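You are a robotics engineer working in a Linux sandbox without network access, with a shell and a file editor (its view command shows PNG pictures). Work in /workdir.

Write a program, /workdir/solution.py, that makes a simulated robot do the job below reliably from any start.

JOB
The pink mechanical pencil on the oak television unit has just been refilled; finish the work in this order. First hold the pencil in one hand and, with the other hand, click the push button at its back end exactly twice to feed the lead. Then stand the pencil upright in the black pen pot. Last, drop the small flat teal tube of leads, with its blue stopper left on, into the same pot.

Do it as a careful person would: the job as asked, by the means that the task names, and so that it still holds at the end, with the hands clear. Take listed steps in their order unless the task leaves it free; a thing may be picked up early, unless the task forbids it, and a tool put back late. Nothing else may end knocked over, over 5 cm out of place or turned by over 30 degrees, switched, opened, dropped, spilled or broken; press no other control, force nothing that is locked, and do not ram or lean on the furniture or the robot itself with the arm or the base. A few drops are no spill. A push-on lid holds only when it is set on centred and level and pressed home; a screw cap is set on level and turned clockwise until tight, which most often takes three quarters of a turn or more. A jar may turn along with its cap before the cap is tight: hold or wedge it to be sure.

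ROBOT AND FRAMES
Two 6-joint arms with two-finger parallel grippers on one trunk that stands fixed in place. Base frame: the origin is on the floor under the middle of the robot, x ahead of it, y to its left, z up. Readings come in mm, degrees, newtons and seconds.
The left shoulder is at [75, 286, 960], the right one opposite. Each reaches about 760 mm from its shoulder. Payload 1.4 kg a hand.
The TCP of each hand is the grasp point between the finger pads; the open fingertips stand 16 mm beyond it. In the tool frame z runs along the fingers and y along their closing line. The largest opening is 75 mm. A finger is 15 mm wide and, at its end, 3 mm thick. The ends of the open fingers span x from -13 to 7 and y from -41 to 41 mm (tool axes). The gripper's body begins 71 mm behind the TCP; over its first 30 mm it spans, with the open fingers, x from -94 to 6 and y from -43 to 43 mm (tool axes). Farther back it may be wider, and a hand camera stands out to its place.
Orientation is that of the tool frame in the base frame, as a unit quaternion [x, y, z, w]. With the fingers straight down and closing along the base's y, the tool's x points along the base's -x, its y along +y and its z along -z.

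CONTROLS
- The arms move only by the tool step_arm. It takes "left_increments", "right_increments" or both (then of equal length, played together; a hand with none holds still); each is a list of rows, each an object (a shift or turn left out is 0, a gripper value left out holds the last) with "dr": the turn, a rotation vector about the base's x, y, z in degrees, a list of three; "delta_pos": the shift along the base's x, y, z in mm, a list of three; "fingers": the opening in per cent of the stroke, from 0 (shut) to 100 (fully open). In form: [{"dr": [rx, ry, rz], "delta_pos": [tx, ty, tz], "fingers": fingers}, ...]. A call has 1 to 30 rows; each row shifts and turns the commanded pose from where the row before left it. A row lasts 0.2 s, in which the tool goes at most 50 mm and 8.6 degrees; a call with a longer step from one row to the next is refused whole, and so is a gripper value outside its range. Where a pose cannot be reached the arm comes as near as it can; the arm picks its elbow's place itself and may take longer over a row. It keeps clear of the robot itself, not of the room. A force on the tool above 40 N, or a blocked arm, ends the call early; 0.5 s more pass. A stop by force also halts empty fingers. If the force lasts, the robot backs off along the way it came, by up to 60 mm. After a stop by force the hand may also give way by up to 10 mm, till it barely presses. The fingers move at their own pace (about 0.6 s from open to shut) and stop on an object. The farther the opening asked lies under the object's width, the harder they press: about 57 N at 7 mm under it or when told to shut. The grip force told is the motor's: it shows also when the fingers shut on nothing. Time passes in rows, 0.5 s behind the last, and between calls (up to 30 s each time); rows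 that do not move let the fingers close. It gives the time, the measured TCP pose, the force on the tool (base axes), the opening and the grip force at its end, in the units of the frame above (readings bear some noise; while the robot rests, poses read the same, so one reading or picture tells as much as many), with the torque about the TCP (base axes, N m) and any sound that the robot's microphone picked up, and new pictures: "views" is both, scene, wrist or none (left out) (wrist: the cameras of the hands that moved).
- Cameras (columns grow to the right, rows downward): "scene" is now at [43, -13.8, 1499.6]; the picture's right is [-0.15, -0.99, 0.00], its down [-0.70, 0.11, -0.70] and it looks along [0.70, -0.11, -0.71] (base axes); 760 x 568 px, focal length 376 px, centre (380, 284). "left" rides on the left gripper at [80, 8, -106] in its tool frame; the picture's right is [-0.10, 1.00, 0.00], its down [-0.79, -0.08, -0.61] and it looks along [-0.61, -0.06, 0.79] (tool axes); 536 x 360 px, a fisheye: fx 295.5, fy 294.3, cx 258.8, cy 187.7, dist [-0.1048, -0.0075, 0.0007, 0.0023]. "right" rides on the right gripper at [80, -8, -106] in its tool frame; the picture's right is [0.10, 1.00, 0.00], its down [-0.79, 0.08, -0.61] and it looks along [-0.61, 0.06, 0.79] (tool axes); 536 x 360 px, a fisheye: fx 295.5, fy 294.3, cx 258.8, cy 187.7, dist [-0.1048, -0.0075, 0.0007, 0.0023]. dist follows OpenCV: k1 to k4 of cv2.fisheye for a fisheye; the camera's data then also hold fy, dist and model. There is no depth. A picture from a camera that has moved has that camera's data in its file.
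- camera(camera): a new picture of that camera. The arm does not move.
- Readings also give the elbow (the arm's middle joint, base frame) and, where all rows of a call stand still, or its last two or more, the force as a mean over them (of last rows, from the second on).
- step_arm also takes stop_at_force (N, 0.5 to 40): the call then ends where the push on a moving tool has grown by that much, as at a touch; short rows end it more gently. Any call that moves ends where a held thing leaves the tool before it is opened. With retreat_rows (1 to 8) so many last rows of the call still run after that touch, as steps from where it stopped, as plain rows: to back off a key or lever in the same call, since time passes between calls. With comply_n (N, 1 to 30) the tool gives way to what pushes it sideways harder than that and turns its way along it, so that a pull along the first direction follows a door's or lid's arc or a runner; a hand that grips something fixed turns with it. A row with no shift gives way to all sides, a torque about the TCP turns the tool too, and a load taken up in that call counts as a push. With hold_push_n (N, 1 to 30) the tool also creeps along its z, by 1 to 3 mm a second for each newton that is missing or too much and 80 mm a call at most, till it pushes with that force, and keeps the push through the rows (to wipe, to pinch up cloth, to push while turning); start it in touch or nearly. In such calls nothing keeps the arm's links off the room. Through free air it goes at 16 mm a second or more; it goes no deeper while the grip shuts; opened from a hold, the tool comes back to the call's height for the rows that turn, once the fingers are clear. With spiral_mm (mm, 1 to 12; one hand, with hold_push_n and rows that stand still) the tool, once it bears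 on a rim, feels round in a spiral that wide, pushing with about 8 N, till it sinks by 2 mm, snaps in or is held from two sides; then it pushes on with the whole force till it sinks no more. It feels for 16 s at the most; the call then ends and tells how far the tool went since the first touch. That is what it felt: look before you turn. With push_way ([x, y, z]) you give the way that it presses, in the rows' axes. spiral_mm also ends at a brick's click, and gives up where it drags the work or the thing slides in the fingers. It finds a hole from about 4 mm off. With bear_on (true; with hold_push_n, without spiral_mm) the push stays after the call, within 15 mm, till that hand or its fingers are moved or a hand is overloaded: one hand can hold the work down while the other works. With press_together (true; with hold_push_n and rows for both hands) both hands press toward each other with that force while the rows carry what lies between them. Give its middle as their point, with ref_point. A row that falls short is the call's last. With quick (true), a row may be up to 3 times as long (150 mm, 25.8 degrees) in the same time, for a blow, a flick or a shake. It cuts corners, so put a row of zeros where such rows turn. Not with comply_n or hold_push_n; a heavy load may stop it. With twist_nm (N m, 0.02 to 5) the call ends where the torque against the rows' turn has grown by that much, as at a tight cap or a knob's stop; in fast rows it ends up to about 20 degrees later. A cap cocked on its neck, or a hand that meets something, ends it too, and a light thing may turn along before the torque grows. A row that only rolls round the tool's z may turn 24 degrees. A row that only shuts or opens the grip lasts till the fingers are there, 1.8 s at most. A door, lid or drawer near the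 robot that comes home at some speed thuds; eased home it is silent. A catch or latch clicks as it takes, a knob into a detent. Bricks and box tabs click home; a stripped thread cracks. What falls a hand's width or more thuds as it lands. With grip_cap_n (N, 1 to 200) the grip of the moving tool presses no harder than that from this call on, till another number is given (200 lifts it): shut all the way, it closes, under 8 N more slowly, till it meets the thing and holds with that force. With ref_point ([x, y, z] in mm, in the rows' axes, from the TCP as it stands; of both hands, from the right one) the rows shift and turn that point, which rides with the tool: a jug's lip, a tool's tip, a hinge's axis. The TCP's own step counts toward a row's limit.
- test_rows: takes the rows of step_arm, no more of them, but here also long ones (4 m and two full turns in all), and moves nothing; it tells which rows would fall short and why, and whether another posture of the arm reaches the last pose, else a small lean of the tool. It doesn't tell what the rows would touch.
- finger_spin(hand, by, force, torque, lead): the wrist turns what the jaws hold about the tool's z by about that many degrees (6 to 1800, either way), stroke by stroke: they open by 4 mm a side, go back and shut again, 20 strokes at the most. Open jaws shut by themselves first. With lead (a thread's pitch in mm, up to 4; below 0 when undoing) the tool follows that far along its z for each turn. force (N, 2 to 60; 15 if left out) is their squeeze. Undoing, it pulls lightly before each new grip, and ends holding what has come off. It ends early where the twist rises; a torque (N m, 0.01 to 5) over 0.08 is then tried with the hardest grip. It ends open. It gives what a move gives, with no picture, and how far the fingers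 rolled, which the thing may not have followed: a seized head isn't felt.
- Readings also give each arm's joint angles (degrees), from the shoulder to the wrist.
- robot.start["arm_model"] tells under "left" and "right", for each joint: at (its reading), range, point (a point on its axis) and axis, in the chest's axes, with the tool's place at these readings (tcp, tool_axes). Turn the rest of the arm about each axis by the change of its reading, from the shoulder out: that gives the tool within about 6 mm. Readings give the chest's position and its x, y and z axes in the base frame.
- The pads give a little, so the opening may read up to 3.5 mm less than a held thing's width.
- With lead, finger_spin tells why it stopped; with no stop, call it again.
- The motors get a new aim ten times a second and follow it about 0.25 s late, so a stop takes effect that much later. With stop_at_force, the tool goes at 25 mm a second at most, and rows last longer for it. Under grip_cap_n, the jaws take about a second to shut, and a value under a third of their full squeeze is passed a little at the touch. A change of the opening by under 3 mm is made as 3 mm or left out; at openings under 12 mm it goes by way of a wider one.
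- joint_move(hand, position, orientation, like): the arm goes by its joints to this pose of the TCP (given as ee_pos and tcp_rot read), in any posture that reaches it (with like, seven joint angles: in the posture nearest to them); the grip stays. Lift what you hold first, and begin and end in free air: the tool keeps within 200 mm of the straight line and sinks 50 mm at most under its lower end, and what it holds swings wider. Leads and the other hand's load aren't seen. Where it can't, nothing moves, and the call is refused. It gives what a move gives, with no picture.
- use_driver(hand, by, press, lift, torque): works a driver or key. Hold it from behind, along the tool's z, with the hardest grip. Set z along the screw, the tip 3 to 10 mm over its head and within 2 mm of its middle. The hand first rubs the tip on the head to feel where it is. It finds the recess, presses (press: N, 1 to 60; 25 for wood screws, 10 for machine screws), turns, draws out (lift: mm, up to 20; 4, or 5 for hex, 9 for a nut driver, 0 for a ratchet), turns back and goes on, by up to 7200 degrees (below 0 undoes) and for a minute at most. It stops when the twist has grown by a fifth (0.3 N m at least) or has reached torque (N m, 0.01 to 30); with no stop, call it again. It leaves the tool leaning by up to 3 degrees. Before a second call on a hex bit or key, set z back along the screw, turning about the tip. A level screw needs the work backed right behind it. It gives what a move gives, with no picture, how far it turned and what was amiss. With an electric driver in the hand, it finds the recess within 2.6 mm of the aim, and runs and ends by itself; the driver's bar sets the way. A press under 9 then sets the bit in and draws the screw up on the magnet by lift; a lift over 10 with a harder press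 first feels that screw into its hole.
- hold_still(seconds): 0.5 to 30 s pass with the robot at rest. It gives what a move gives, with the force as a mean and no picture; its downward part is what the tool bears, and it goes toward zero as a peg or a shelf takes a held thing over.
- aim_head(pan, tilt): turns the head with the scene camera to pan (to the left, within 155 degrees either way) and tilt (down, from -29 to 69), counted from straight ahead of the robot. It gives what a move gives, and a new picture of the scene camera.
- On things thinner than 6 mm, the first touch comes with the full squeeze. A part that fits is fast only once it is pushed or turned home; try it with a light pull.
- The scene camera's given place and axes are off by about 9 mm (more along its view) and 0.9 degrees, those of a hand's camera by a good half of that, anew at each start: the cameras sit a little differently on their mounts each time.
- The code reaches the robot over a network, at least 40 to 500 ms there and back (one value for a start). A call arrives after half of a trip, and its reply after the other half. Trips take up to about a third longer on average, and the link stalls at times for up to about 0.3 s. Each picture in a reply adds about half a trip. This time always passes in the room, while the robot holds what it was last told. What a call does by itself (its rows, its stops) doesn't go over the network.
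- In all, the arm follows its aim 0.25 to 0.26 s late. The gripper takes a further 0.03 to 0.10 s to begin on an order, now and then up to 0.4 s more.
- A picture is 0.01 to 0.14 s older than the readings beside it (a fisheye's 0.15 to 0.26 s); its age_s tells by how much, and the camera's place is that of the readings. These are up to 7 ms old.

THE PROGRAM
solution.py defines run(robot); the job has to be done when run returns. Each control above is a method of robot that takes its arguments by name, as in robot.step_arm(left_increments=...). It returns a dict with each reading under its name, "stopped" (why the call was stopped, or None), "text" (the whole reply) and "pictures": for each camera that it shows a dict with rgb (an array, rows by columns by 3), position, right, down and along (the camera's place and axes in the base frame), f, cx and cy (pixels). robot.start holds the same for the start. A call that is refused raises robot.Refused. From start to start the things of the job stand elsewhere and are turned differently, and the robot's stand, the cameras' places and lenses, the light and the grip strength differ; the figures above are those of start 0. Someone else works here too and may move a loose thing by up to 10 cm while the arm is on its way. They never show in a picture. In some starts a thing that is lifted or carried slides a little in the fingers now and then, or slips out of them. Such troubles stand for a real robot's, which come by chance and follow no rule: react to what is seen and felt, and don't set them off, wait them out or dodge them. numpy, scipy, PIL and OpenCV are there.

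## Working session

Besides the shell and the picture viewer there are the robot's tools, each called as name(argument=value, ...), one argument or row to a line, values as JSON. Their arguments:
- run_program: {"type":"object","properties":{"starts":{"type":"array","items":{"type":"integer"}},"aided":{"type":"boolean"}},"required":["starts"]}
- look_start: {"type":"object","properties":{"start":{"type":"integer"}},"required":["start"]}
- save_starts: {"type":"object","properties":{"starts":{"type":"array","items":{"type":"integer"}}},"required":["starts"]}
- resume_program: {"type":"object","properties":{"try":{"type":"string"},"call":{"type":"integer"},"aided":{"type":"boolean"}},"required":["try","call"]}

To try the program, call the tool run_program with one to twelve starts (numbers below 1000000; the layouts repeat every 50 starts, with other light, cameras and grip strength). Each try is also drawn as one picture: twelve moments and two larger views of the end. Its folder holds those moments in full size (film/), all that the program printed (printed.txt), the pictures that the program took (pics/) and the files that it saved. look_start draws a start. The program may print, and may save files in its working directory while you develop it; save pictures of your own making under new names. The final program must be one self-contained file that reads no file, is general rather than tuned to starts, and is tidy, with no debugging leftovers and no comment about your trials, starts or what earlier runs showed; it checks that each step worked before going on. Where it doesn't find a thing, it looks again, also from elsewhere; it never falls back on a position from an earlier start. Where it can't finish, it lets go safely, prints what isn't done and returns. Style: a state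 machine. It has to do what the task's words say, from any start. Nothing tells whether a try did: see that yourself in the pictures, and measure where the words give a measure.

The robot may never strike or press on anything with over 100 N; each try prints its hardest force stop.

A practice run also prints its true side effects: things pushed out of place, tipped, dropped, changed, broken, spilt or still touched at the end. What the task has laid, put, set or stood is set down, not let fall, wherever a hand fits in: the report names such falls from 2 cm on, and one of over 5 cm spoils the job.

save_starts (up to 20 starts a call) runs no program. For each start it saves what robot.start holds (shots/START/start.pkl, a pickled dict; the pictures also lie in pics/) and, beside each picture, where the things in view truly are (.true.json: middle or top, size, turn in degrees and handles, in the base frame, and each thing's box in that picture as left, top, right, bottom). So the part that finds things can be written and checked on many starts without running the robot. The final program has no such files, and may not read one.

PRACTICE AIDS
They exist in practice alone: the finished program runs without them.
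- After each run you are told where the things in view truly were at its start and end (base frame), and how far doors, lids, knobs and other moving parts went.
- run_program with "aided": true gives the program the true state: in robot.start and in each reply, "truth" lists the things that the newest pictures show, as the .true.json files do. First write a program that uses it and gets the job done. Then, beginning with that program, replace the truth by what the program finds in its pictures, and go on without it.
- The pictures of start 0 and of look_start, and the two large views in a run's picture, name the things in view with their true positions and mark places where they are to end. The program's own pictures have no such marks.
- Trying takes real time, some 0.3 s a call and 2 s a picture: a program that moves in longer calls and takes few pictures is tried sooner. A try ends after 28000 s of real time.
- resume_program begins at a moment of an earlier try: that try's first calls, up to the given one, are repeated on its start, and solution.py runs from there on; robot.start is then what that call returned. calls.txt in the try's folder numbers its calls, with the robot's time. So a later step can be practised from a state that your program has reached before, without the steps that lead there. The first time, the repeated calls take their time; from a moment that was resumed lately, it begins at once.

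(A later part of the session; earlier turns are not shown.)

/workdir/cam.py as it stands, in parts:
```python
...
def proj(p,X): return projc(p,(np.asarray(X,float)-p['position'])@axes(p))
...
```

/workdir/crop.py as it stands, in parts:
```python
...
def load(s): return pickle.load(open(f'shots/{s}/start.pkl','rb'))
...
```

```bash
cd /workdir && cat src/a_head.py src/b_geom.py src/c_arm.py
```

```text
"""Click the pink pencil twice, stand it in the pen pot, then drop the tube of leads in too.

The right hand picks the pencil up and the left one clicks it with the side of its shut
fingers.  The left hand, which alone reaches the pot, then takes the pencil over and stands it
in, point down, and fetches the tube.  The joint readings are a few degrees off the truth, so
every close approach is steered by the camera of the hand that makes it.

Lengths are in mm and angles in degrees.  Places along the pencil count from the end of its
button, places along the tube from the end of its stopper.
"""
import itertools
from dataclasses import dataclass

import cv2
import numpy as np
from scipy.spatial import cKDTree
from scipy.spatial.transform import Rotation

UP = np.array([0.0, 0.0, 1.0])
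TOP_Z = 710.0            # height of the television unit; every grasp feels for it anew
POT_RADIUS = 40.0
POT_HEIGHT = 98.0
POT_FLOOR = 3.0
STROKE = 75.0            # widest opening of the fingers


# ---------------------------------------------------------------------------------- geometry

def unit(vector):
    vector = np.asarray(vector, float)
    return vector / np.maximum(np.linalg.norm(vector, axis=-1, keepdims=True), 1e-9)


def turn(axis, degrees):
    """Rotation matrix about a unit axis."""
    x, y, z = axis
    cross = np.array([[0, -z, y], [z, 0, -x], [-y, x, 0]])
    angle = np.radians(degrees)
    return np.eye(3) + np.sin(angle) * cross + (1 - np.cos(angle)) * cross @ cross


def turn_vector(matrix):
    return Rotation.from_matrix(matrix).as_rotvec(degrees=True)


def heading(azimuth, elevation=0.0):
    a, e = np.radians([azimuth, elevation])
    return np.array([np.cos(e) * np.cos(a), np.cos(e) * np.sin(a), np.sin(e)])


def azimuth_of(vector):
    return np.degrees(np.arctan2(vector[1], vector[0]))


def angle_between(a, b):
    return np.degrees(np.arccos(np.clip(unit(a) @ unit(b), -1, 1)))


def axes_from(z, x):
    """Axes with z as given and x as near to the given one as can be."""
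    z = unit(z)
    x = unit(x - z * np.dot(x, z))
    return np.column_stack([x, np.cross(z, x), z])


@dataclass
class Pose:
    place: np.ndarray
    axes: np.ndarray

    @staticmethod
    def putting(local, at, axes):
        """The pose with these axes that has its own point `local` at the place `at`."""
        return Pose(at - axes @ np.asarray(local, float), axes)

    def outer(self, local):
        return self.place + np.asarray(local, float) @ self.axes.T

    def inner(self, point):
        return (point - self.place) @ self.axes

    def shifted(self, by):
        return Pose(self.place + by, self.axes)

    def backed(self, distance):
        return self.shifted(-distance * self.axes[:, 2])

    def toward(self, other, share):
        step = Rotation.from_rotvec(share * turn_vector(other.axes @ self.axes.T), degrees=True)
        return Pose(self.place + share * (other.place - self.place), step.as_matrix() @ self.axes)


@dataclass
class Rod:
    """The axis of a long thing: its back end and the way to its other end."""
    end: np.ndarray
    way: np.ndarray

    @staticmethod
    def through(point, mark, way):
        return Rod(point - mark * way, way)

    def at(self, mark):
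        return self.end + np.multiply.outer(mark, self.way)

    def mark_of(self, point):
        return (point - self.end) @ self.way

    def into(self, pose):
        return Rod(pose.inner(self.end), self.way @ pose.axes)

    def out_of(self, pose):
        return Rod(pose.outer(self.end), pose.axes @ self.way)


# ------------------------------------------------------------------------------------- robot

class Trouble(Exception):
    """A step did not work; the job has to take stock before it goes on."""


class Link:
    """Passes calls to the robot, keeps the newest readings and counts the clicks heard."""

    def __init__(self, robot):
        self.robot = robot
        self.readings = dict(robot.start)
        self.clicks_heard = 0

    def call(self, control, **arguments):
        try:
            reply = getattr(self.robot, control)(**arguments)
        except self.robot.Refused as refusal:
            raise Trouble(f"{control} was refused: {refusal}") from refusal
        self.readings.update(reply)
        self.clicks_heard += str(reply.get("heard", "")).count("click")
        return reply

    def picture(self, camera):
        return self.call("camera", camera=camera)["pictures"][camera]


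def box_points(*spans, step=16):
    ticks = [np.linspace(low, high, 2 + int(abs(high - low) / step)) for low, high in spans]
    return np.stack(np.meshgrid(*ticks), -1).reshape(-1, 3)


def hand_points(gap):
    """Points that outline the fingers, the gripper's body, the wrist and the camera."""
    parts = [box_points((-94, 6), (-50, 50), (-100, -66), step=25),
             box_points((-72, -14), (-30, 30), (-215, -100), step=30),
             box_points((-14, 65), (-6, 6), (-128, -114), step=25),
             box_points((65, 98), (-22, 22), (-130, -95), step=20)]
    for z, back, thickness in ((16, -11, 3), (4, -18, 5), (-10, -28, 9), (-28, -43, 14),
                               (-47, -60, 20)):
        parts += [[(x, side * (gap / 2 + thickness), z) for x in (back, back / 2, 7)]
                  for side in (-1, 1)]
    return np.vstack(parts)


class Arm:
    JOINTS = [0, 1, 3, 4, 5, 6]                             # the readings that are real joints
    LAG = np.array([0.17, 0.62, 0.45, 0.38, 0.30, 0.33])    # how far each trails in friction
    WORKING = np.array([30.0, 50, 80, 20, 90, 0])

    def __init__(self, link, side):
        self.link, self.side = link, side
        start = link.robot.start
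        model = start["arm_model"][side]
        chest = Pose(np.array(start["chest position"]), np.array(start["chest axes"]).T)
        self.zero = np.array(model["at"])[self.JOINTS]
        self.pivots = chest.outer(np.array(model["point"])[self.JOINTS])
        self.hinges = unit(np.array(model["axis"])[self.JOINTS]) @ chest.axes.T
        tool = np.array(model["tool_axes"])
        self.home = Pose(chest.outer(model["tcp"]), chest.axes @ axes_from(tool[2], tool[0]))
        self.limits = np.array(model["range"], float)[self.JOINTS]
        self.limits[2, 0] = 15          # a nearly straight elbow steers badly,
        self.limits[4] = 12, 168        # and so does a wrist that lies along its pitch axis
        self.aim = self.joints()        # the joint angles last commanded
        self.held = None                # what the fingers hold, a Held

    def pose(self):
        readings = self.link.readings
        return Pose(np.array(readings[f"{self.side}_ee_pos"], float),
                    Rotation.from_quat(readings[f"{self.side}_tcp_rot"]).as_matrix())

    def joints(self):
        read = np.array(self.link.readings[f"{self.side}_joint angles"])[self.JOINTS]
        solved = self.solve(self.pose(), read)
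        return read if solved is None else solved

    def gap(self):
        return self.link.readings[f"{self.side}_finger_gap"]

    def chain(self, joints):
        """The tool's pose, and a point on the axis and the axis of every joint."""
        axes, shift, pivots, hinges = np.eye(3), np.zeros(3), [], []
        for pivot, hinge, angle in zip(self.pivots, self.hinges, joints - self.zero):
            pivots.append(axes @ pivot + shift)
            hinges.append(axes @ hinge)
            axes = axes @ turn(hinge, angle)
            shift = pivots[-1] - axes @ pivot
        tool = Pose(axes @ self.home.place + shift, axes @ self.home.axes)
        return tool, np.array(pivots), np.array(hinges)

    def forward(self, joints):
        return self.chain(joints)[0]

    def solve(self, pose, seed=None):
        """Joint angles for a pose, or None where it is out of reach."""
        joints = np.array(self.WORKING if seed is None else seed, float)
        for _ in range(30):
            tool, pivots, hinges = self.chain(joints)
            miss = np.r_[pose.place - tool.place,
                         200 * np.radians(turn_vector(pose.axes @ tool.axes.T))]
            if np.linalg.norm(miss) < 0.05:
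                return joints
            slope = np.vstack([np.cross(hinges, tool.place - pivots).T, 200 * hinges.T])
            step = np.degrees(np.linalg.solve(slope.T @ slope + 20 * np.eye(6), slope.T @ miss))
            joints = joints + step * min(1, 25 / np.abs(step).max())
            joints = np.clip(joints, self.limits[:, 0] - 10, self.limits[:, 1] + 10)
        return None

    def leeway(self, joints):
        """Degrees left to the nearest end of a joint's range."""
        if joints is None:
            return -np.inf
        return min((joints - self.limits[:, 0]).min(), (self.limits[:, 1] - joints).min())

    def outline(self, pose, gap=None):
        """Points that outline the hand and what it holds."""
        points = hand_points(self.gap() if gap is None else gap)
        if self.held:
            points = np.vstack([points, self.held.rod.at(np.linspace(0, self.held.kind.length, 8))])
        return pose.outer(points)

    def play(self, rows, settle):
        rows = rows + [{"delta_pos": [0, 0, 0]}] * settle
        for first in range(0, len(rows), 30):
            reply = self.link.call("step_arm", **{f"{self.side}_increments": rows[first:first + 30]})
            if reply["stopped"]:
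                self.link.call("hold_still", seconds=0.5)
                self.aim = self.joints()
                raise Trouble(f"the {self.side} arm was stopped: {reply['stopped']}")
        if self.held and self.gap() < self.held.kind.least_gap:
            raise Trouble(f"the {self.held.kind.name} slipped out of the {self.side} hand")

    def command(self, aims, opening=None, settle=2):
        """Send these joint angles as rows, one after the other."""
        poses = [self.forward(joints) for joints in [self.aim, *aims]]
        rows = []
        for before, after in zip(poses, poses[1:]):
            shift, twist = after.place - before.place, turn_vector(after.axes @ before.axes.T)
            parts = int(max(np.linalg.norm(shift) / 48, np.linalg.norm(twist) / 8.3)) + 1
            rows += [{"delta_pos": (shift / parts).tolist(), "dr": (twist / parts).tolist()}] * parts
        if opening is not None:
            rows[0] = dict(rows[0], fingers=100 * opening / STROKE)
        self.aim = aims[-1]
        self.play(rows, settle)

    def follow(self, path, opening=None):
        """Go through free air along a path of joint angles, leading each joint by its lag."""
        lead = np.clip(self.aim - path[0], -self.LAG, self.LAG)
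        aims = []
        for before, after in zip(path, path[1:]):
            lead = np.clip(lead + 12 * (after - before), -self.LAG, self.LAG)
            aims.append(after + lead)
        self.command(aims, opening)
        reached = self.joints()
        self.aim = np.clip(self.aim, reached - self.LAG - 0.4, reached + self.LAG + 0.4)

    def shares(self, length, angle, pace):
        """Shares of a way, row by row, that start and stop softly."""
        count = int(max(length / pace, 4.5 * angle / pace) + 3)
        return 0.5 - 0.5 * np.cos(np.linspace(0, np.pi, count + 1))

    def straight_path(self, goal, pace):
        start, path = self.pose(), [self.joints()]
        angle = np.linalg.norm(turn_vector(goal.axes @ start.axes.T))
        for share in self.shares(np.linalg.norm(goal.place - start.place), angle, pace)[1:]:
            path.append(self.solve(start.toward(goal, share), path[-1]))
            if self.leeway(path[-1]) < 0:
                raise Trouble(f"the {self.side} arm cannot follow a straight line there")
        return path

    def slide(self, goal, pace=12, opening=None, within=3.0):
        """Go straight to a pose, and correct what friction has left over."""
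        for _ in range(3):
            self.follow(self.straight_path(goal, pace), opening)
            if np.linalg.norm(self.pose().place - goal.place) < within:
                break

    def swing(self, goal, opening=None):
        """Go to a set of joint angles with all joints in step."""
        start = self.joints()
        poses = [self.forward(start + share * (goal - start)) for share in np.linspace(0, 1, 9)]
        length = sum(np.linalg.norm(b.place - a.place) for a, b in zip(poses, poses[1:]))
        angle = max(np.abs(goal - start).max(),
                    np.linalg.norm(turn_vector(poses[-1].axes @ poses[0].axes.T)))
        shares = self.shares(length, angle, 20 if self.held else 28)
        self.follow([start + share * (goal - start) for share in shares], opening)

    def push(self, by, pace=4, settle=1):
        """Shift the commanded pose whatever is in the way; the soft joints make a light push."""
        start, aims = self.forward(self.aim), [self.aim]
        count = int(np.linalg.norm(by) / pace) + 1
        for step in range(1, count + 1):
            aims.append(self.solve(start.shifted(by * step / count), aims[-1]))
            if self.leeway(aims[-1]) < 0:
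                raise Trouble(f"the {self.side} arm cannot push that far")
        self.command(aims[1:], settle=settle)

    def trailing(self):
        """How far the commanded place lies beyond the measured one."""
        return self.forward(self.aim).place - self.pose().place

    def set_fingers(self, opening):
        self.play([{"fingers": 100 * opening / STROKE}], settle=3)
```

```bash
cd /workdir && cat e6.py; cat cam.py; cat mg.py
```

```text
import pickle
np.set_printoptions(precision=1,suppress=True,linewidth=200)
class Kind:
    def __init__(s,name,length,least_gap): s.name,s.length,s.least_gap=name,length,least_gap
@dataclass
class Held:
    kind: object
    rod: object
PENCIL=Kind('pencil',140,3); TUBE=Kind('tube',75,3)
def run(robot):
    link=Link(robot); pics=[]; T={}
    oc=link.call
    def call(c,**k):
        o=oc(c,**k)
        known=('time_s','left_','right_','chest','head','left joints','right joints','taken')
        for l in o['text'].split('\n'):
            if not l.startswith(known): print('   !!',l)
        for t in o.get('truth',[]): T[t['name']]=t
        return o
    link.call=call
    for t in robot.start['truth']: T[t['name']]=t
    L,R=Arm(link,'left'),Arm(link,'right')
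    def pen():
        b=T['pink pencil button']; return Rod(np.array(b['handles'][0]),unit(np.array(T['mechanical pencil']['centre'])-b['handles'][0]))
    def pic(c,tag):
        p=link.picture(c); pics.append((tag,c,p,{h.side:h.pose() for h in (L,R)},dict(T),{h.side:h.gap() for h in (L,R)}))
    def rep(a,tag,goal=None):
        print(tag,link.readings['time_s'],a.side,a.pose().place,'err',None if goal is None else a.pose().place-goal.place,'gap',a.gap(),'trail',a.trailing(),a.joints())
    def swing(a,pose,tag,opening=None):
        q=a.solve(pose); print(tag,'leeway',a.leeway(q)); a.swing(q,opening); rep(a,tag,pose)
    def touch(a,g):
        a.slide(g.shifted(5*UP),pace=6,within=99); rep(a,'low',g)
        for i in range(8):
            z=a.pose().place[2]; a.push(-4*UP); rep(a,'push')
            if z-a.pose().place[2]<1.2: break
    try:
        park=np.array([-30.,-5,110,60,90,0])
        L.swing(np.array([-30.,25,100,35,90,0])); R.swing(park); rep(L,'park')
        link.call('aim_head',pan=5,tilt=55); pic('scene','survey'); pic('left','parkL')
        c=np.array(T['mechanical pencil']['centre'],float); pot=np.array(T['pen pot']['centre'],float); tube=np.array(T['lead tube']['centre'],float)
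        ax=axes_from(-UP,heading(-90))
        if c[0]>520 and c[1]>-130: ax=turn([0,-1,0],7)@turn([1,0,0],10)@ax
        g=Pose.putting([-3,0,16],np.array([c[0],c[1]-4,710]),ax)
        swing(R,g.backed(70),'hover'); pic('right','hoverR')
        R.slide(g.backed(25),opening=32); rep(R,'near',g.backed(25)); pic('right','nearR')
        touch(R,g); pic('right','touchR'); R.push(4*UP); R.set_fingers(0); rep(R,'shut')
        R.held=Held(PENCIL,Rod(np.array([72.,0,11]),np.array([-1.,0,0])))
        R.slide(R.pose().backed(50)); rep(R,'lift'); pic('right','heldR'); print('  inhand',pen().into(R.pose()))
        # click
        u=heading(0); side=np.cross(UP,u); P=np.array([480,-40,850.])
        swing(R,Pose.putting([-2,0,11],P,axes_from(side-UP,-u)),'present'); pic('right','presentR'); print('  inhand',pen().into(R.pose()))
        zl=unit(-side-UP); al=axes_from(zl,np.cross(u,zl)); B=pen().end
        swing(L,Pose.putting([-6,6,2],B-30*u,al).backed(60),'click0',0); pic('left','click0')
        L.slide(Pose.putting([-6,6,2],B-20*u,al)); rep(L,'click1'); pic('left','click1')
        for n in range(2):
            h=link.clicks_heard
            for i in range(12):
                L.push(8*u); print('  press',i,T['pink pencil button']['now'],L.trailing(),R.trailing(),link.clicks_heard)
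                if link.clicks_heard>h: break
            for i in range(3):
                L.push(8*u); print('  more',T['pink pencil button']['now'],L.trailing(),R.trailing(),link.clicks_heard)
            pic('left','pressed'); pic('right','pressedR')
            L.slide(Pose.putting([-6,6,2],B-20*u,al)); rep(L,'back'); pic('left','back'); pic('right','backR'); print('  inhand',pen().into(R.pose()),T['pink pencil button']['now'])
        L.slide(L.pose().backed(110),opening=35)
        # handover
        u=heading(-55,-29); side=unit(np.cross(UP,u)); up=np.cross(u,side); P=np.array([492,-30,855.])
        rad=lambda r: up*np.cos(np.radians(r))+side*np.sin(np.radians(r))
        swing(R,Pose.putting([-2,0,11],P,axes_from(-rad(-18),-u)),'offer'); pic('right','offerR')
        b=np.radians(50); al=axes_from(u*np.sin(b)-rad(-95)*np.cos(b),u*np.cos(b)+rad(-95)*np.sin(b))
        g=Pose.putting([-4,0,4],pen().at(29),al)
        swing(L,g.backed(80),'take0'); pic('left','take0')
        L.slide(g.backed(35)); pic('left','take1'); L.slide(g); rep(L,'take',g); pic('left','take2'); pic('right','take2R');pic('scene','take')
        L.set_fingers(0); rep(L,'shutL'); pic('left','take3')
        R.held=None; R.set_fingers(35); L.held=Held(PENCIL,Rod.through(np.array([-4.,0,4]),29,np.array([np.cos(b),0,np.sin(b)])))
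        R.slide(R.pose().backed(60)); pic('left','heldL'); print('  inhand',pen().into(L.pose()),L.held.rod)
        R.swing(park)
        # insertion
        a=azimuth_of(pot-L.pivots[0])
        for pitch in (50,45,40,35,30):
            al=axes_from(heading(a,-pitch),-UP); hi=Pose.putting(L.held.rod.at(140),np.array([pot[0],pot[1],830]),al)
            if L.leeway(L.solve(hi))>15: break
        print('pitch',pitch)
        L.slide(L.pose().shifted(60*UP))
        swing(L,hi.shifted(-90*heading(a)),'pot0'); pic('left','pot0')
        L.slide(hi); pic('left','pot1'); pic('scene','pot1'); print('  tip',pen().at(140),pot)
        d=pot-pen().at(140); d[2]=0
        L.slide(hi.shifted(d-40*UP)); pic('left','pot2'); print('  tip',pen().at(140))
        L.slide(L.pose().shifted(UP*(720-pen().at(140)[2]))); pic('left','pot3'); print('  tip',pen().at(140))
        L.held=None; L.set_fingers(24); pic('left','pot4'); print('  after',pen(),T['mechanical pencil'])
        L.slide(L.pose().shifted(70*UP-30*heading(a))); pic('left','pot5'); print('  after',pen(),T['mechanical pencil'])
        # tube
        ax=axes_from(-UP,heading(100 if tube[0]>520 else 90))
        if tube[0]>520: ax=turn([0,-1,0],5)@turn(ax[:,1],12)@ax
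        g=Pose.putting([-3,0,16],np.array([tube[0],tube[1]-8,710]),ax)
        L.slide(L.pose().shifted(-80*heading(a)))
        swing(L,g.backed(80),'hoverT',32); pic('left','hoverT')
        L.slide(g.backed(25)); pic('left','nearT')
        touch(L,g); pic('left','touchT'); L.push(3*UP); L.set_fingers(0); rep(L,'shut')
        L.held=Held(TUBE,Rod(np.array([-33.,0,13]),np.array([1.,0,0])))
        L.slide(L.pose().backed(80)); pic('left','heldT'); print(T['lead tube'],T.get('lead tube cap'))
        al=axes_from(heading(a,-min(pitch,42)),-UP); hi=Pose.putting(L.held.rod.at(55),np.array([pot[0],pot[1],850]),al)
        swing(L,hi.shifted(-110*heading(a)+40*UP),'drop0'); pic('left','drop0')
        L.slide(hi); pic('left','drop1'); print(T['lead tube'])
        L.slide(hi.shifted(-35*UP)); pic('left','drop2'); print(T['lead tube'])
        L.held=None; L.set_fingers(28); L.slide(L.pose().shifted(70*UP-60*heading(a))); pic('left','drop3')
        L.swing(np.array([-30.,25,100,35,90,0])); pic('scene','end'); print(T['lead tube'],T['mechanical pencil'],link.clicks_heard)
    finally:
        pickle.dump([(a,b,c,{k:(v.place,v.axes) for k,v in d.items()},e,f) for a,b,c,d,e,f in pics],open('pics.pkl','wb'))
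import numpy as np, cv2, pickle
from scipy.spatial.transform import Rotation as Rot
np.set_printoptions(precision=1,suppress=True,linewidth=200)
def axes(p): return np.column_stack([p['right'],p['down'],p['along']])
def projc(p,c):
    c=np.asarray(c,float)
    if p.get('model')=='fisheye':
        r=np.hypot(c[...,0],c[...,1])+1e-9; t=np.arctan2(r,c[...,2]); k=p['dist']; t2=t*t
        d=t*(1+t2*(k[0]+t2*(k[1]+t2*(k[2]+t2*k[3]))))/r
        return np.stack([p['cx']+p['f']*d*c[...,0],p['cy']+p['fy']*d*c[...,1]],-1)
    return np.stack([p['cx']+p['f']*c[...,0]/c[...,2],p['cy']+p['f']*c[...,1]/c[...,2]],-1)
def proj(p,X): return projc(p,(np.asarray(X,float)-p['position'])@axes(p))
def rayc(p,uv):
    uv=np.asarray(uv,float); a=(uv[...,0]-p['cx'])/p['f']; b=(uv[...,1]-p['cy'])/p.get('fy',p['f'])
    if p.get('model')=='fisheye':
        d=np.hypot(a,b)+1e-9; t=d.copy(); k=p['dist']
        for _ in range(12):
            t2=t*t; t=d/(1+t2*(k[0]+t2*(k[1]+t2*(k[2]+t2*k[3]))))
        return np.stack([np.sin(t)*a/d,np.sin(t)*b/d,np.cos(t)],-1)
    v=np.stack([a,b,np.ones_like(a)],-1); return v/np.linalg.norm(v,axis=-1,keepdims=True)
def ray(p,uv): return rayc(p,uv)@axes(p).T
def onz(p,uv,z):
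    d=ray(p,uv); return p['position']+d*((z-p['position'][2])/d[...,2])[...,None]
def ortho(p,z,x0,x1,y0,y1,res):
    xs=np.arange(x1,x0,-res); ys=np.arange(y1,y0,-res)
    X=np.stack(np.broadcast_arrays(xs[:,None],ys[None],z),-1)
    uv=proj(p,X).astype(np.float32)
    return cv2.remap(p['rgb'],uv[...,0],uv[...,1],cv2.INTER_CUBIC)
import sys,cv2,numpy as np
out,cols,sc=sys.argv[1],int(sys.argv[2]),float(sys.argv[3])
ims=[]
for f in sys.argv[4:]:
    im=cv2.resize(cv2.imread(f),None,fx=sc,fy=sc,interpolation=cv2.INTER_CUBIC if sc>=1 else cv2.INTER_AREA)
    cv2.putText(im,'/'.join(f.split('/')[-3::2]),(5,15),0,0.5,(0,255,255),1); ims.append(im)
H=max(i.shape[0] for i in ims);W=max(i.shape[1] for i in ims)
ims=[cv2.copyMakeBorder(i,0,H-i.shape[0],0,W-i.shape[1],0) for i in ims]
while len(ims)%cols: ims.append(np.zeros_like(ims[0]))
cv2.imwrite(out,np.vstack([np.hstack(ims[i:i+cols]) for i in range(0,len(ims),cols)]))
```

```bash
cd /workdir && cat > show.py <<'E'
import pickle,sys,cv2,numpy as np
run,out,cols,sc=sys.argv[1],sys.argv[2],int(sys.argv[3]),float(sys.argv[4])
P=pickle.load(open(f'runs/{run}/pics.pkl','rb'))
if len(sys.argv)==5: print([(i,p[0],p[1]) for i,p in enumerate(P)]); sys.exit()
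ims=[]
for i in map(int,sys.argv[5:]):
    im=cv2.cvtColor(P[i][2]['rgb'],cv2.COLOR_RGB2BGR); im=cv2.resize(im,None,fx=sc,fy=sc,interpolation=cv2.INTER_CUBIC)
    cv2.putText(im,f'{i} {P[i][0]} {P[i][1]}',(5,15),0,0.5,(0,255,255),1); ims.append(im)
H=max(i.shape[0] for i in ims);W=max(i.shape[1] for i in ims)
ims=[cv2.copyMakeBorder(i,0,H-i.shape[0],0,W-i.shape[1],0) for i in ims]
while len(ims)%cols: ims.append(np.zeros_like(ims[0]))
cv2.imwrite(out,np.vstack([np.hstack(ims[i:i+cols]) for i in range(0,len(ims),cols)]))
E
python3 show.py 010_start0 v/a.png 2 1; python3 show.py 010_start0 v/a.png 3 1.2 7 8 9 10 11 12 13 14 15
```

```text
[(0, 'survey', 'scene'), (1, 'parkL', 'left'), (2, 'hoverR', 'right'), (3, 'nearR', 'right'), (4, 'touchR', 'right'), (5, 'heldR', 'right'), (6, 'presentR', 'right'), (7, 'click0', 'left'), (8, 'click1', 'left'), (9, 'pressed', 'left'), (10, 'pressedR', 'right'), (11, 'back', 'left'), (12, 'backR', 'right'), (13, 'pressed', 'left'), (14, 'pressedR', 'right'), (15, 'back', 'left'), (16, 'backR', 'right'), (17, 'offerR', 'right'), (18, 'take0', 'left'), (19, 'take1', 'left'), (20, 'take2', 'left'), (21, 'take2R', 'right'), (22, 'take', 'scene'), (23, 'take3', 'left'), (24, 'heldL', 'left'), (25, 'pot0', 'left'), (26, 'pot1', 'left'), (27, 'pot1', 'scene'), (28, 'pot2', 'left'), (29, 'pot3', 'left'), (30, 'pot4', 'left'), (31, 'pot5', 'left')]
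```

View /workdir/v/a.png

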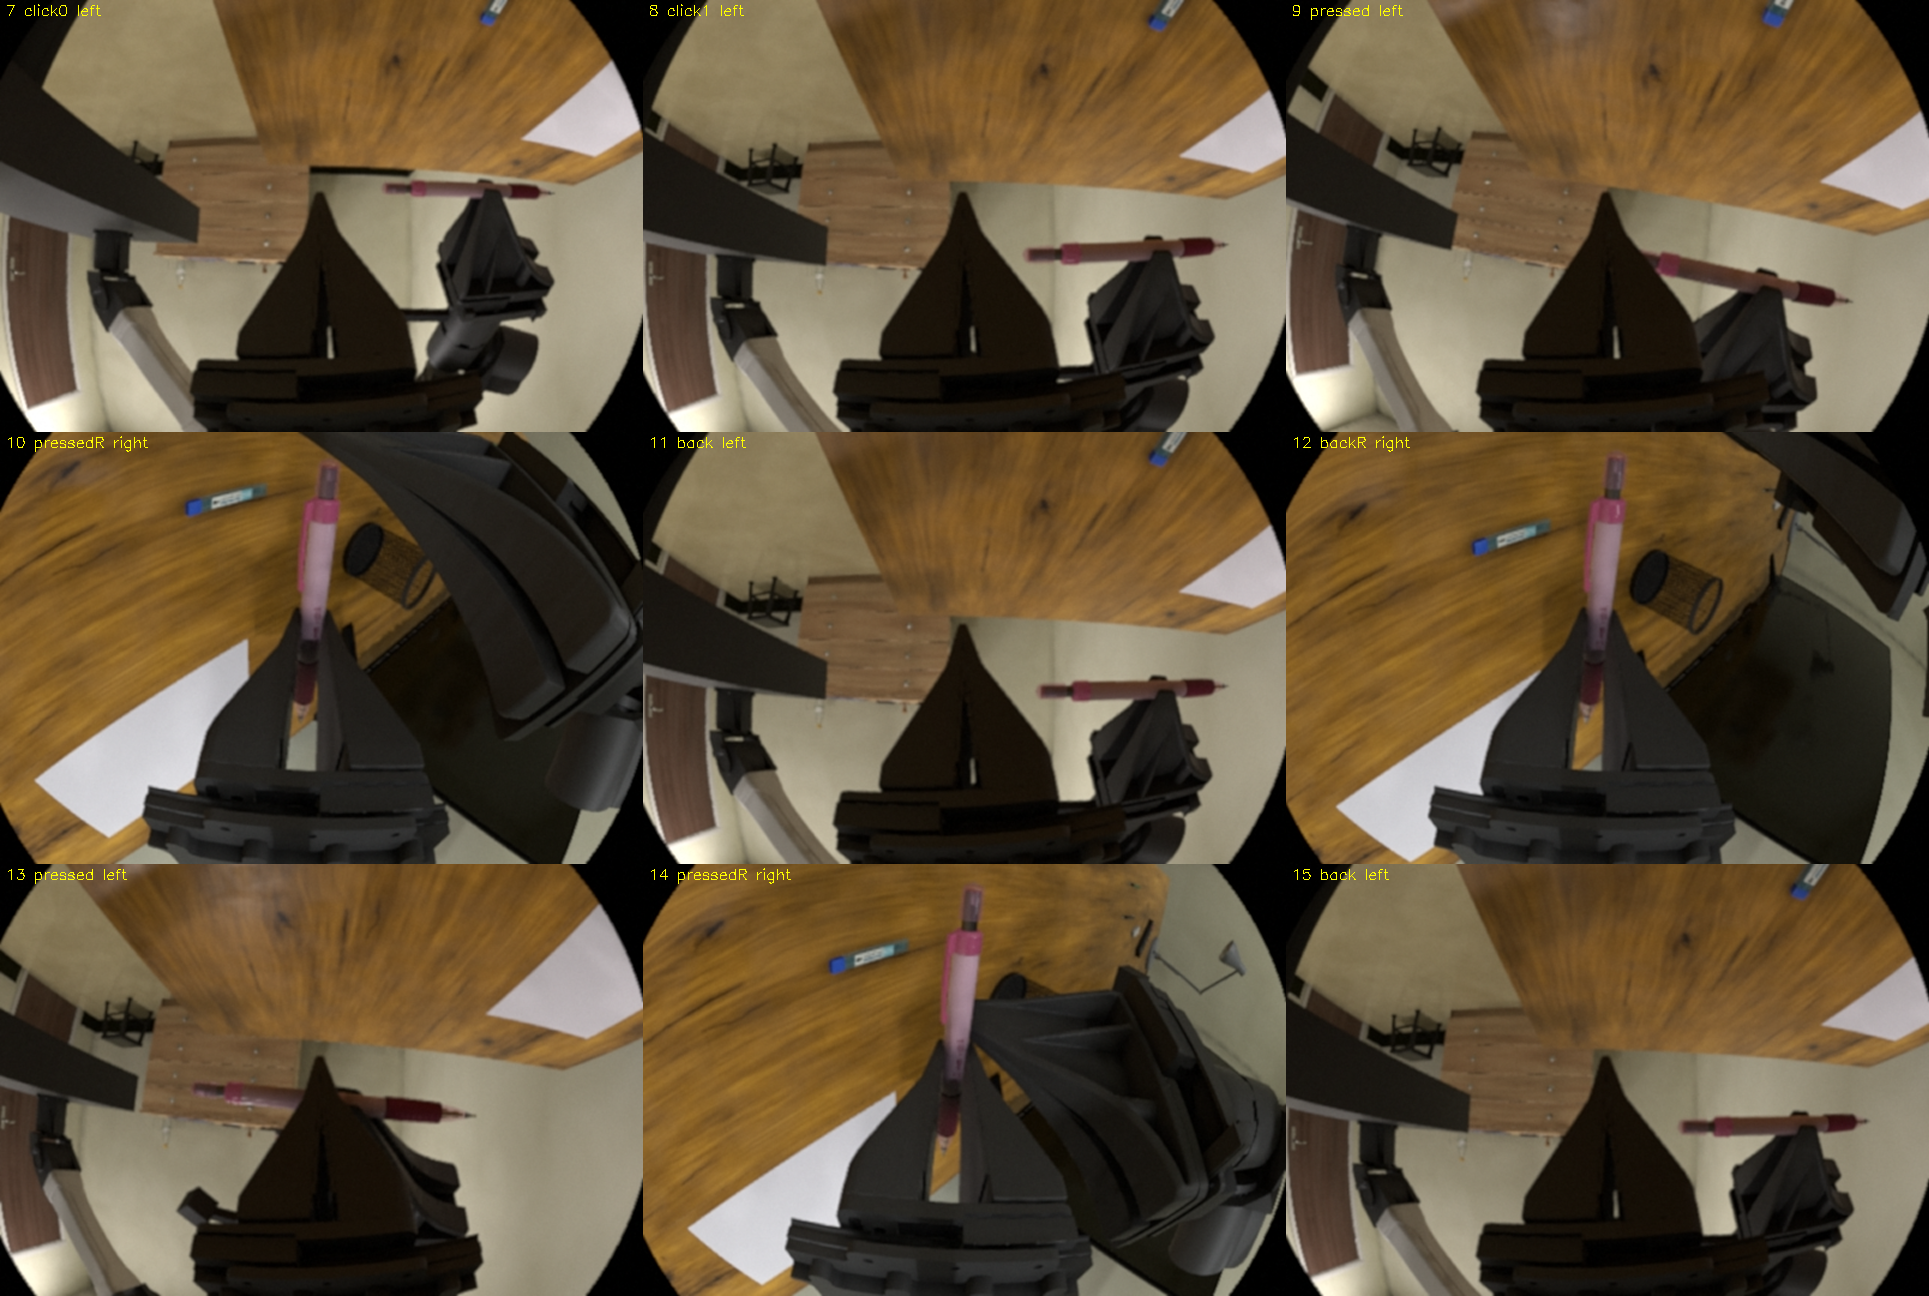

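```bash
cd /workdir && python3 show.py 010_start0 v/a.png 4 0.9 2 3 5 6 18 19 20 23 24 25 26 28 29 30 31 21
```

```text
(no output)
```

View /workdir/v/a.png

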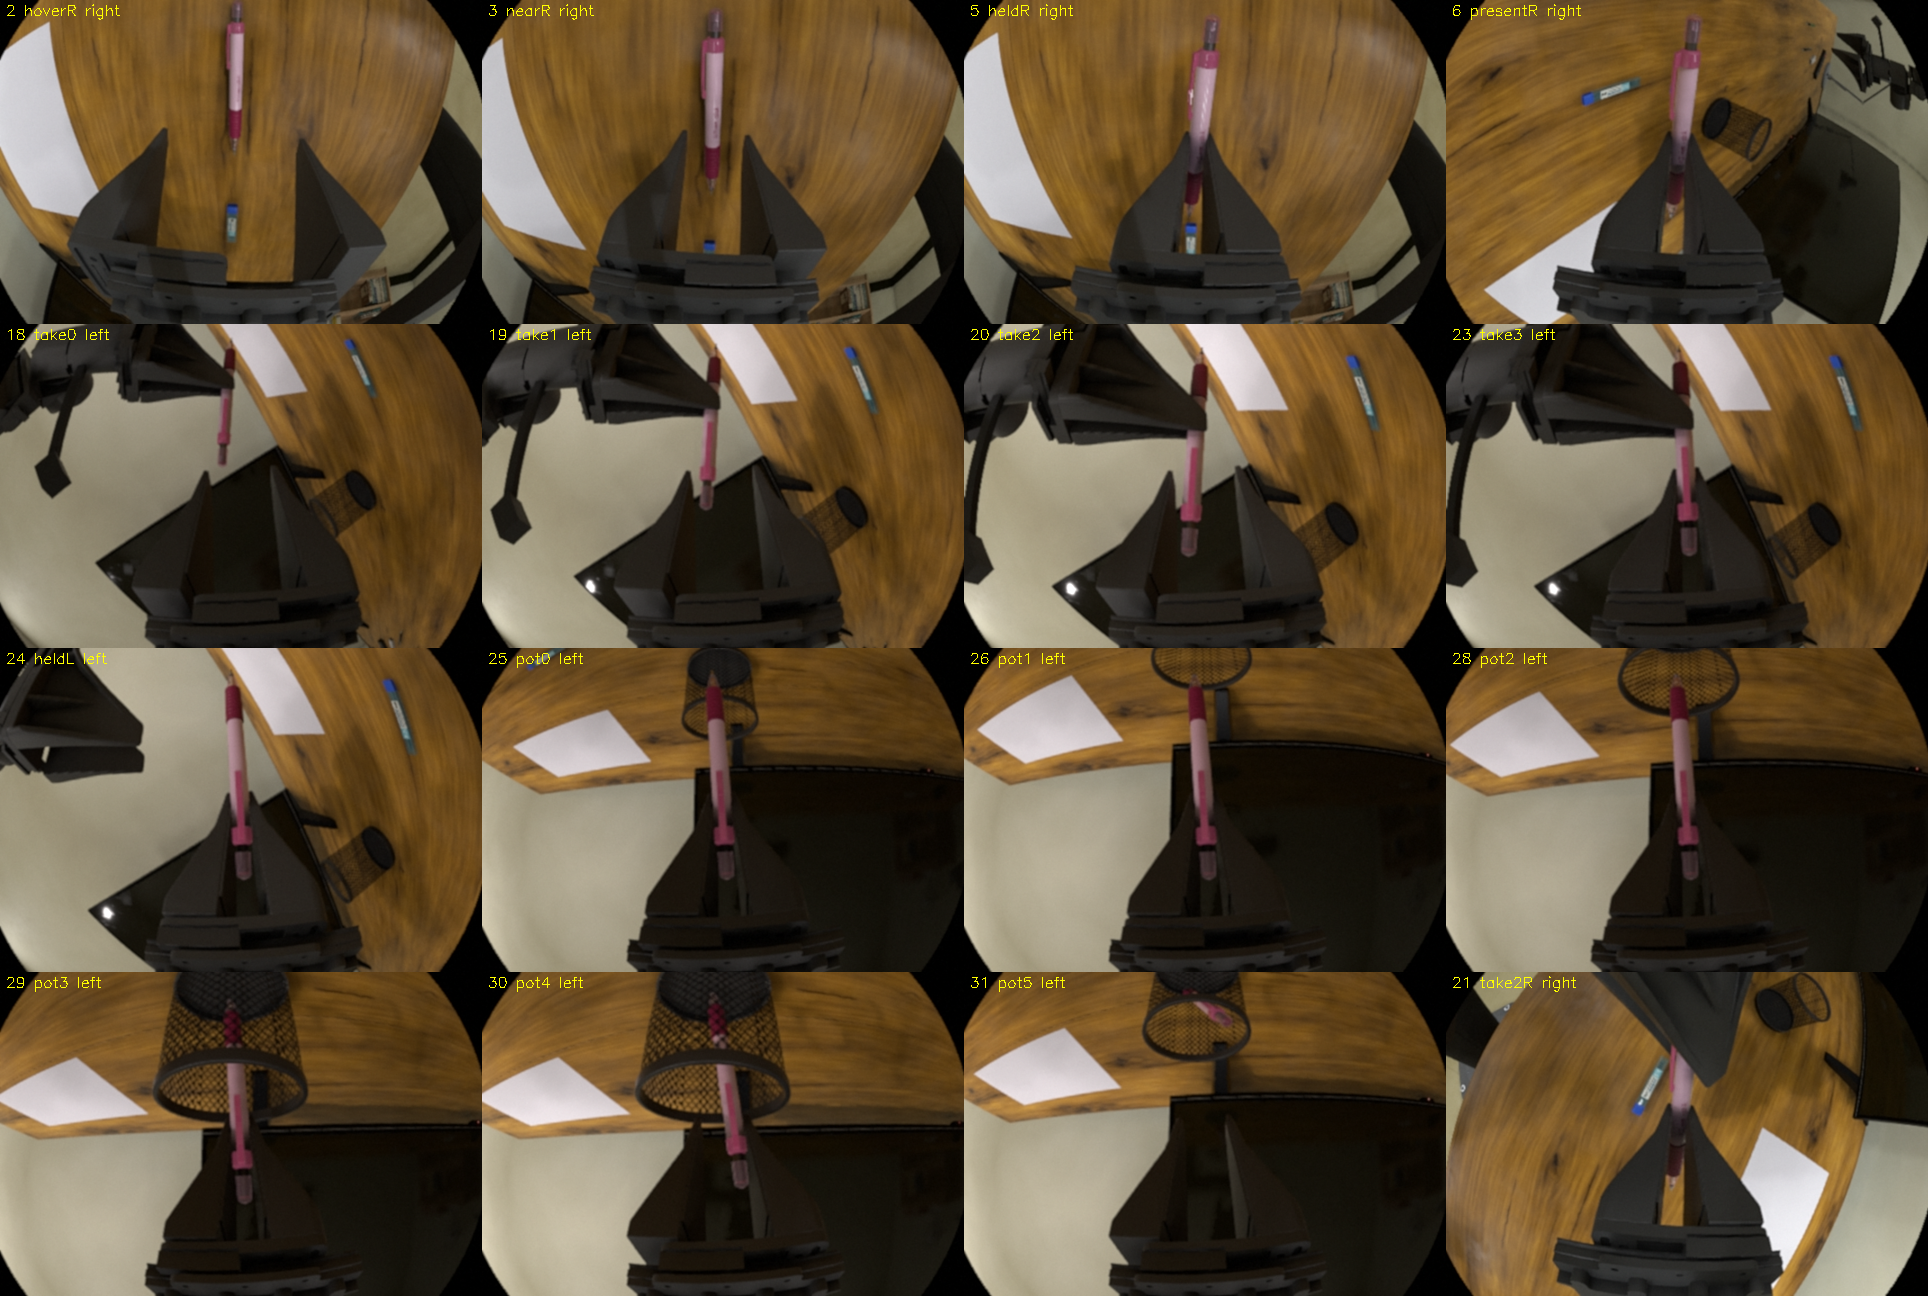

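```bash
cd /workdir && ls shots/3 shots/3/pics && cat shots/3/pics/*scene*.true.json | python3 -c "
import json,sys
for t in json.load(sys.stdin): print(t)" | cut -c1-260
cat > col.py <<'E'
from cam import *
import json
for s in range(0,50,2):
    st=pickle.load(open(f'shots/{s}/start.pkl','rb')); out=f'{s:2d}'
    for c in ('scene','left','right'):
        p=st['pictures'][c]; im=p['rgb'].astype(float)
        f=im.reshape(-1,3); l=np.log(f+6)
        wood=f[(l[:,0]-l[:,2]>0.8)&(f[:,0]>50)]
        br=f[(f.min(1)>150)&(np.abs(l[:,0]-l[:,2])<0.25)&(l[:,0]+l[:,2]-2*l[:,1]>-0.02)]
        out+=f' | {c[0]} wood {np.median(wood,0).astype(int)} pale {np.median(br,0).astype(int) if len(br)>300 else None}'
    print(out)
E
python3 col.py
```

```text
shots/3:
pics
start.pkl

shots/3/pics:
000_left.json
000_left.png
000_left.true.json
000_right.json
000_right.png
000_right.true.json
000_scene.json
000_scene.png
000_scene.true.json
time_s
things
 0 | s wood [106  74  31] pale [173 170 165] | l wood [100  68  28] pale [194 186 188] | r wood [108  77  33] pale [188 186 190]
 2 | s wood [82 61 24] pale None | l wood [93 66 25] pale [176 170 164] | r wood [89 64 25] pale [168 167 164]
 4 | s wood [88 62 26] pale [181 176 178] | l wood [89 67 29] pale [186 192 200] | r wood [90 63 25] pale [183 177 175]
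 6 | s wood [69 46 17] pale None | l wood [104  73  29] pale [207 200 198] | r wood [79 56 21] pale [160 158 158]
 8 | s wood [100  70  28] pale [189 182 180] | l wood [113  77  30] pale [216 205 199] | r wood [102  71  27] pale [197 192 186]
10 | s wood [82 58 22] pale [165 162 157] | l wood [81 56 19] pale [167 161 155] | r wood [75 54 21] pale None
12 | s wood [85 61 25] pale [169 169 174] | l wood [85 60 24] pale [165 162 167] | r wood [104  73  31] pale [195 188 191]
14 | s wood [86 64 26] pale [160 165 170] | l wood [83 59 23] pale [162 160 163] | r wood [93 65 26] pale [181 175 176]
16 | s wood [96 66 27] pale [177 170 169] | l wood [93 63 24] pale [173 165 164] | r wood [90 60 23] pale [171 160 157]
18 | s wood [90 66 28] pale [173 176 184] | l wood [91 65 27] pale [171 170 176] | r wood [107  78  34] pale None
20 | s wood [82 56 20] pale [167 162 160] | l wood [78 56 21] pale [155 159 161] | r wood [78 54 21] pale None
22 | s wood [84 58 23] pale [166 160 162] | l wood [104  74  31] pale [196 192 199] | r wood [83 57 23] pale [159 152 156]
24 | s wood [88 61 23] pale [179 173 171] | l wood [85 60 23] pale [169 168 167] | r wood [80 60 24] pale [158 168 175]
26 | s wood [92 63 24] pale [173 166 165] | l wood [91 62 23] pale [172 165 163] | r wood [101  70  29] pale [178 172 173]
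28 | s wood [85 61 24] pale [171 171 170] | l wood [130  91  38] pale [243 235 233] | r wood [82 58 23] pale [160 157 158]
30 | s wood [91 67 30] pale [172 178 190] | l wood [89 67 28] pale [174 182 191] | r wood [85 60 24] pale [172 169 172]
32 | s wood [70 49 17] pale None | l wood [108  74  28] pale [206 196 188] | r wood [90 64 24] pale [177 173 167]
34 | s wood [113  80  34] pale [188 185 181] | l wood [92 65 27] pale [172 171 174] | r wood [94 66 27] pale [179 176 178]
36 | s wood [82 55 20] pale [168 159 154] | l wood [116  79  32] pale [217 205 202] | r wood [96 64 24] pale [180 168 161]
38 | s wood [81 59 24] pale [161 163 170] | l wood [84 58 22] pale [160 155 155] | r wood [82 61 24] pale [153 157 160]
40 | s wood [82 56 22] pale [163 160 162] | l wood [95 69 27] pale [178 181 183] | r wood [102  73  30] pale [193 193 195]
42 | s wood [83 57 20] pale [163 161 161] | l wood [98 69 25] pale [187 186 183] | r wood [81 54 18] pale None
44 | s wood [97 68 29] pale [163 162 161] | l wood [103  71  29] pale [197 191 197] | r wood [104  74  32] pale None
46 | s wood [79 56 21] pale [167 163 157] | l wood [110  80  33] pale [207 205 201] | r wood [80 57 21] pale None
48 | s wood [94 68 29] pale [162 165 166] | l wood [89 65 27] pale [171 173 180] | r wood [71 50 19] pale None
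```

```bash
cd /workdir && cat > t1.py <<'E'
from cam import *
P=pickle.load(open('runs/010_start0/pics.pkl','rb'))
def maps(rgb):
    l=np.log(cv2.GaussianBlur(rgb.astype(np.float32),(0,0),0.7)+8); r,g,b=l[...,0],l[...,1],l[...,2]
    return r,g,b
rows=[]
for i,box in ((0,None),(8,(280,150,520,270)),(19,(180,0,420,240)),(6,(120,0,400,260))):
    p=P[i][2]
    if box is None:
        T=P[i][4]; pts=proj(p,np.array([T[k]['centre'] for k in ('mechanical pencil','lead tube','pen pot')],float)); lo=pts.min(0)-45; hi=pts.max(0)+45; box=(int(lo[0]),int(lo[1]),int(hi[0]),int(hi[1]))
    r,g,b=maps(p['rgb']); 
    fs=[p['rgb'][...,::-1]]+[cv2.applyColorMap(np.clip(f*255,0,255).astype(np.uint8),cv2.COLORMAP_JET) for f in ((r+b-2*g+0.8)/2.4,(b-r+1.4)/2.8,(g-r+0.8)/1.6)]
    fs=[f[box[1]:box[3],box[0]:box[2]] for f in fs]; sc=480/fs[0].shape[1]
    rows.append(np.hstack([cv2.resize(f,(480,int(f.shape[0]*sc)),interpolation=cv2.INTER_CUBIC) for f in fs]))
cv2.imwrite('v/a.png',np.vstack(rows))
E
python3 t1.py; python3 -c "
import json
for t in json.load(open('/workdir/shots/3/pics/000_scene.true.json'))['things']: print(t)" | cut -c1-250
```

```text
{'name': 'mechanical pencil', 'centre': [500.0, -111.0, 716.0], 'size': [13.0, 11.0, 122.0], 'yaw': 0.0, 'tilt': 90, 'foot_top_z': [708.0, 723.0], 'box': [363, 347, 407, 357]}
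{'name': 'pen pot', 'centre': [602.0, 270.0, 759.0], 'size': [80.0, 80.0, 98.0], 'yaw': -168.0, 'tilt': 0, 'foot_top_z': [710.0, 808.0], 'box': [201, 324, 216, 346]}
{'name': 'lead tube', 'centre': [500.0, 64.0, 713.0], 'size': [12.0, 6.0, 71.0], 'yaw': 0.0, 'tilt': 90, 'foot_top_z': [710.0, 716.0], 'box': [309, 358, 324, 364]}
```

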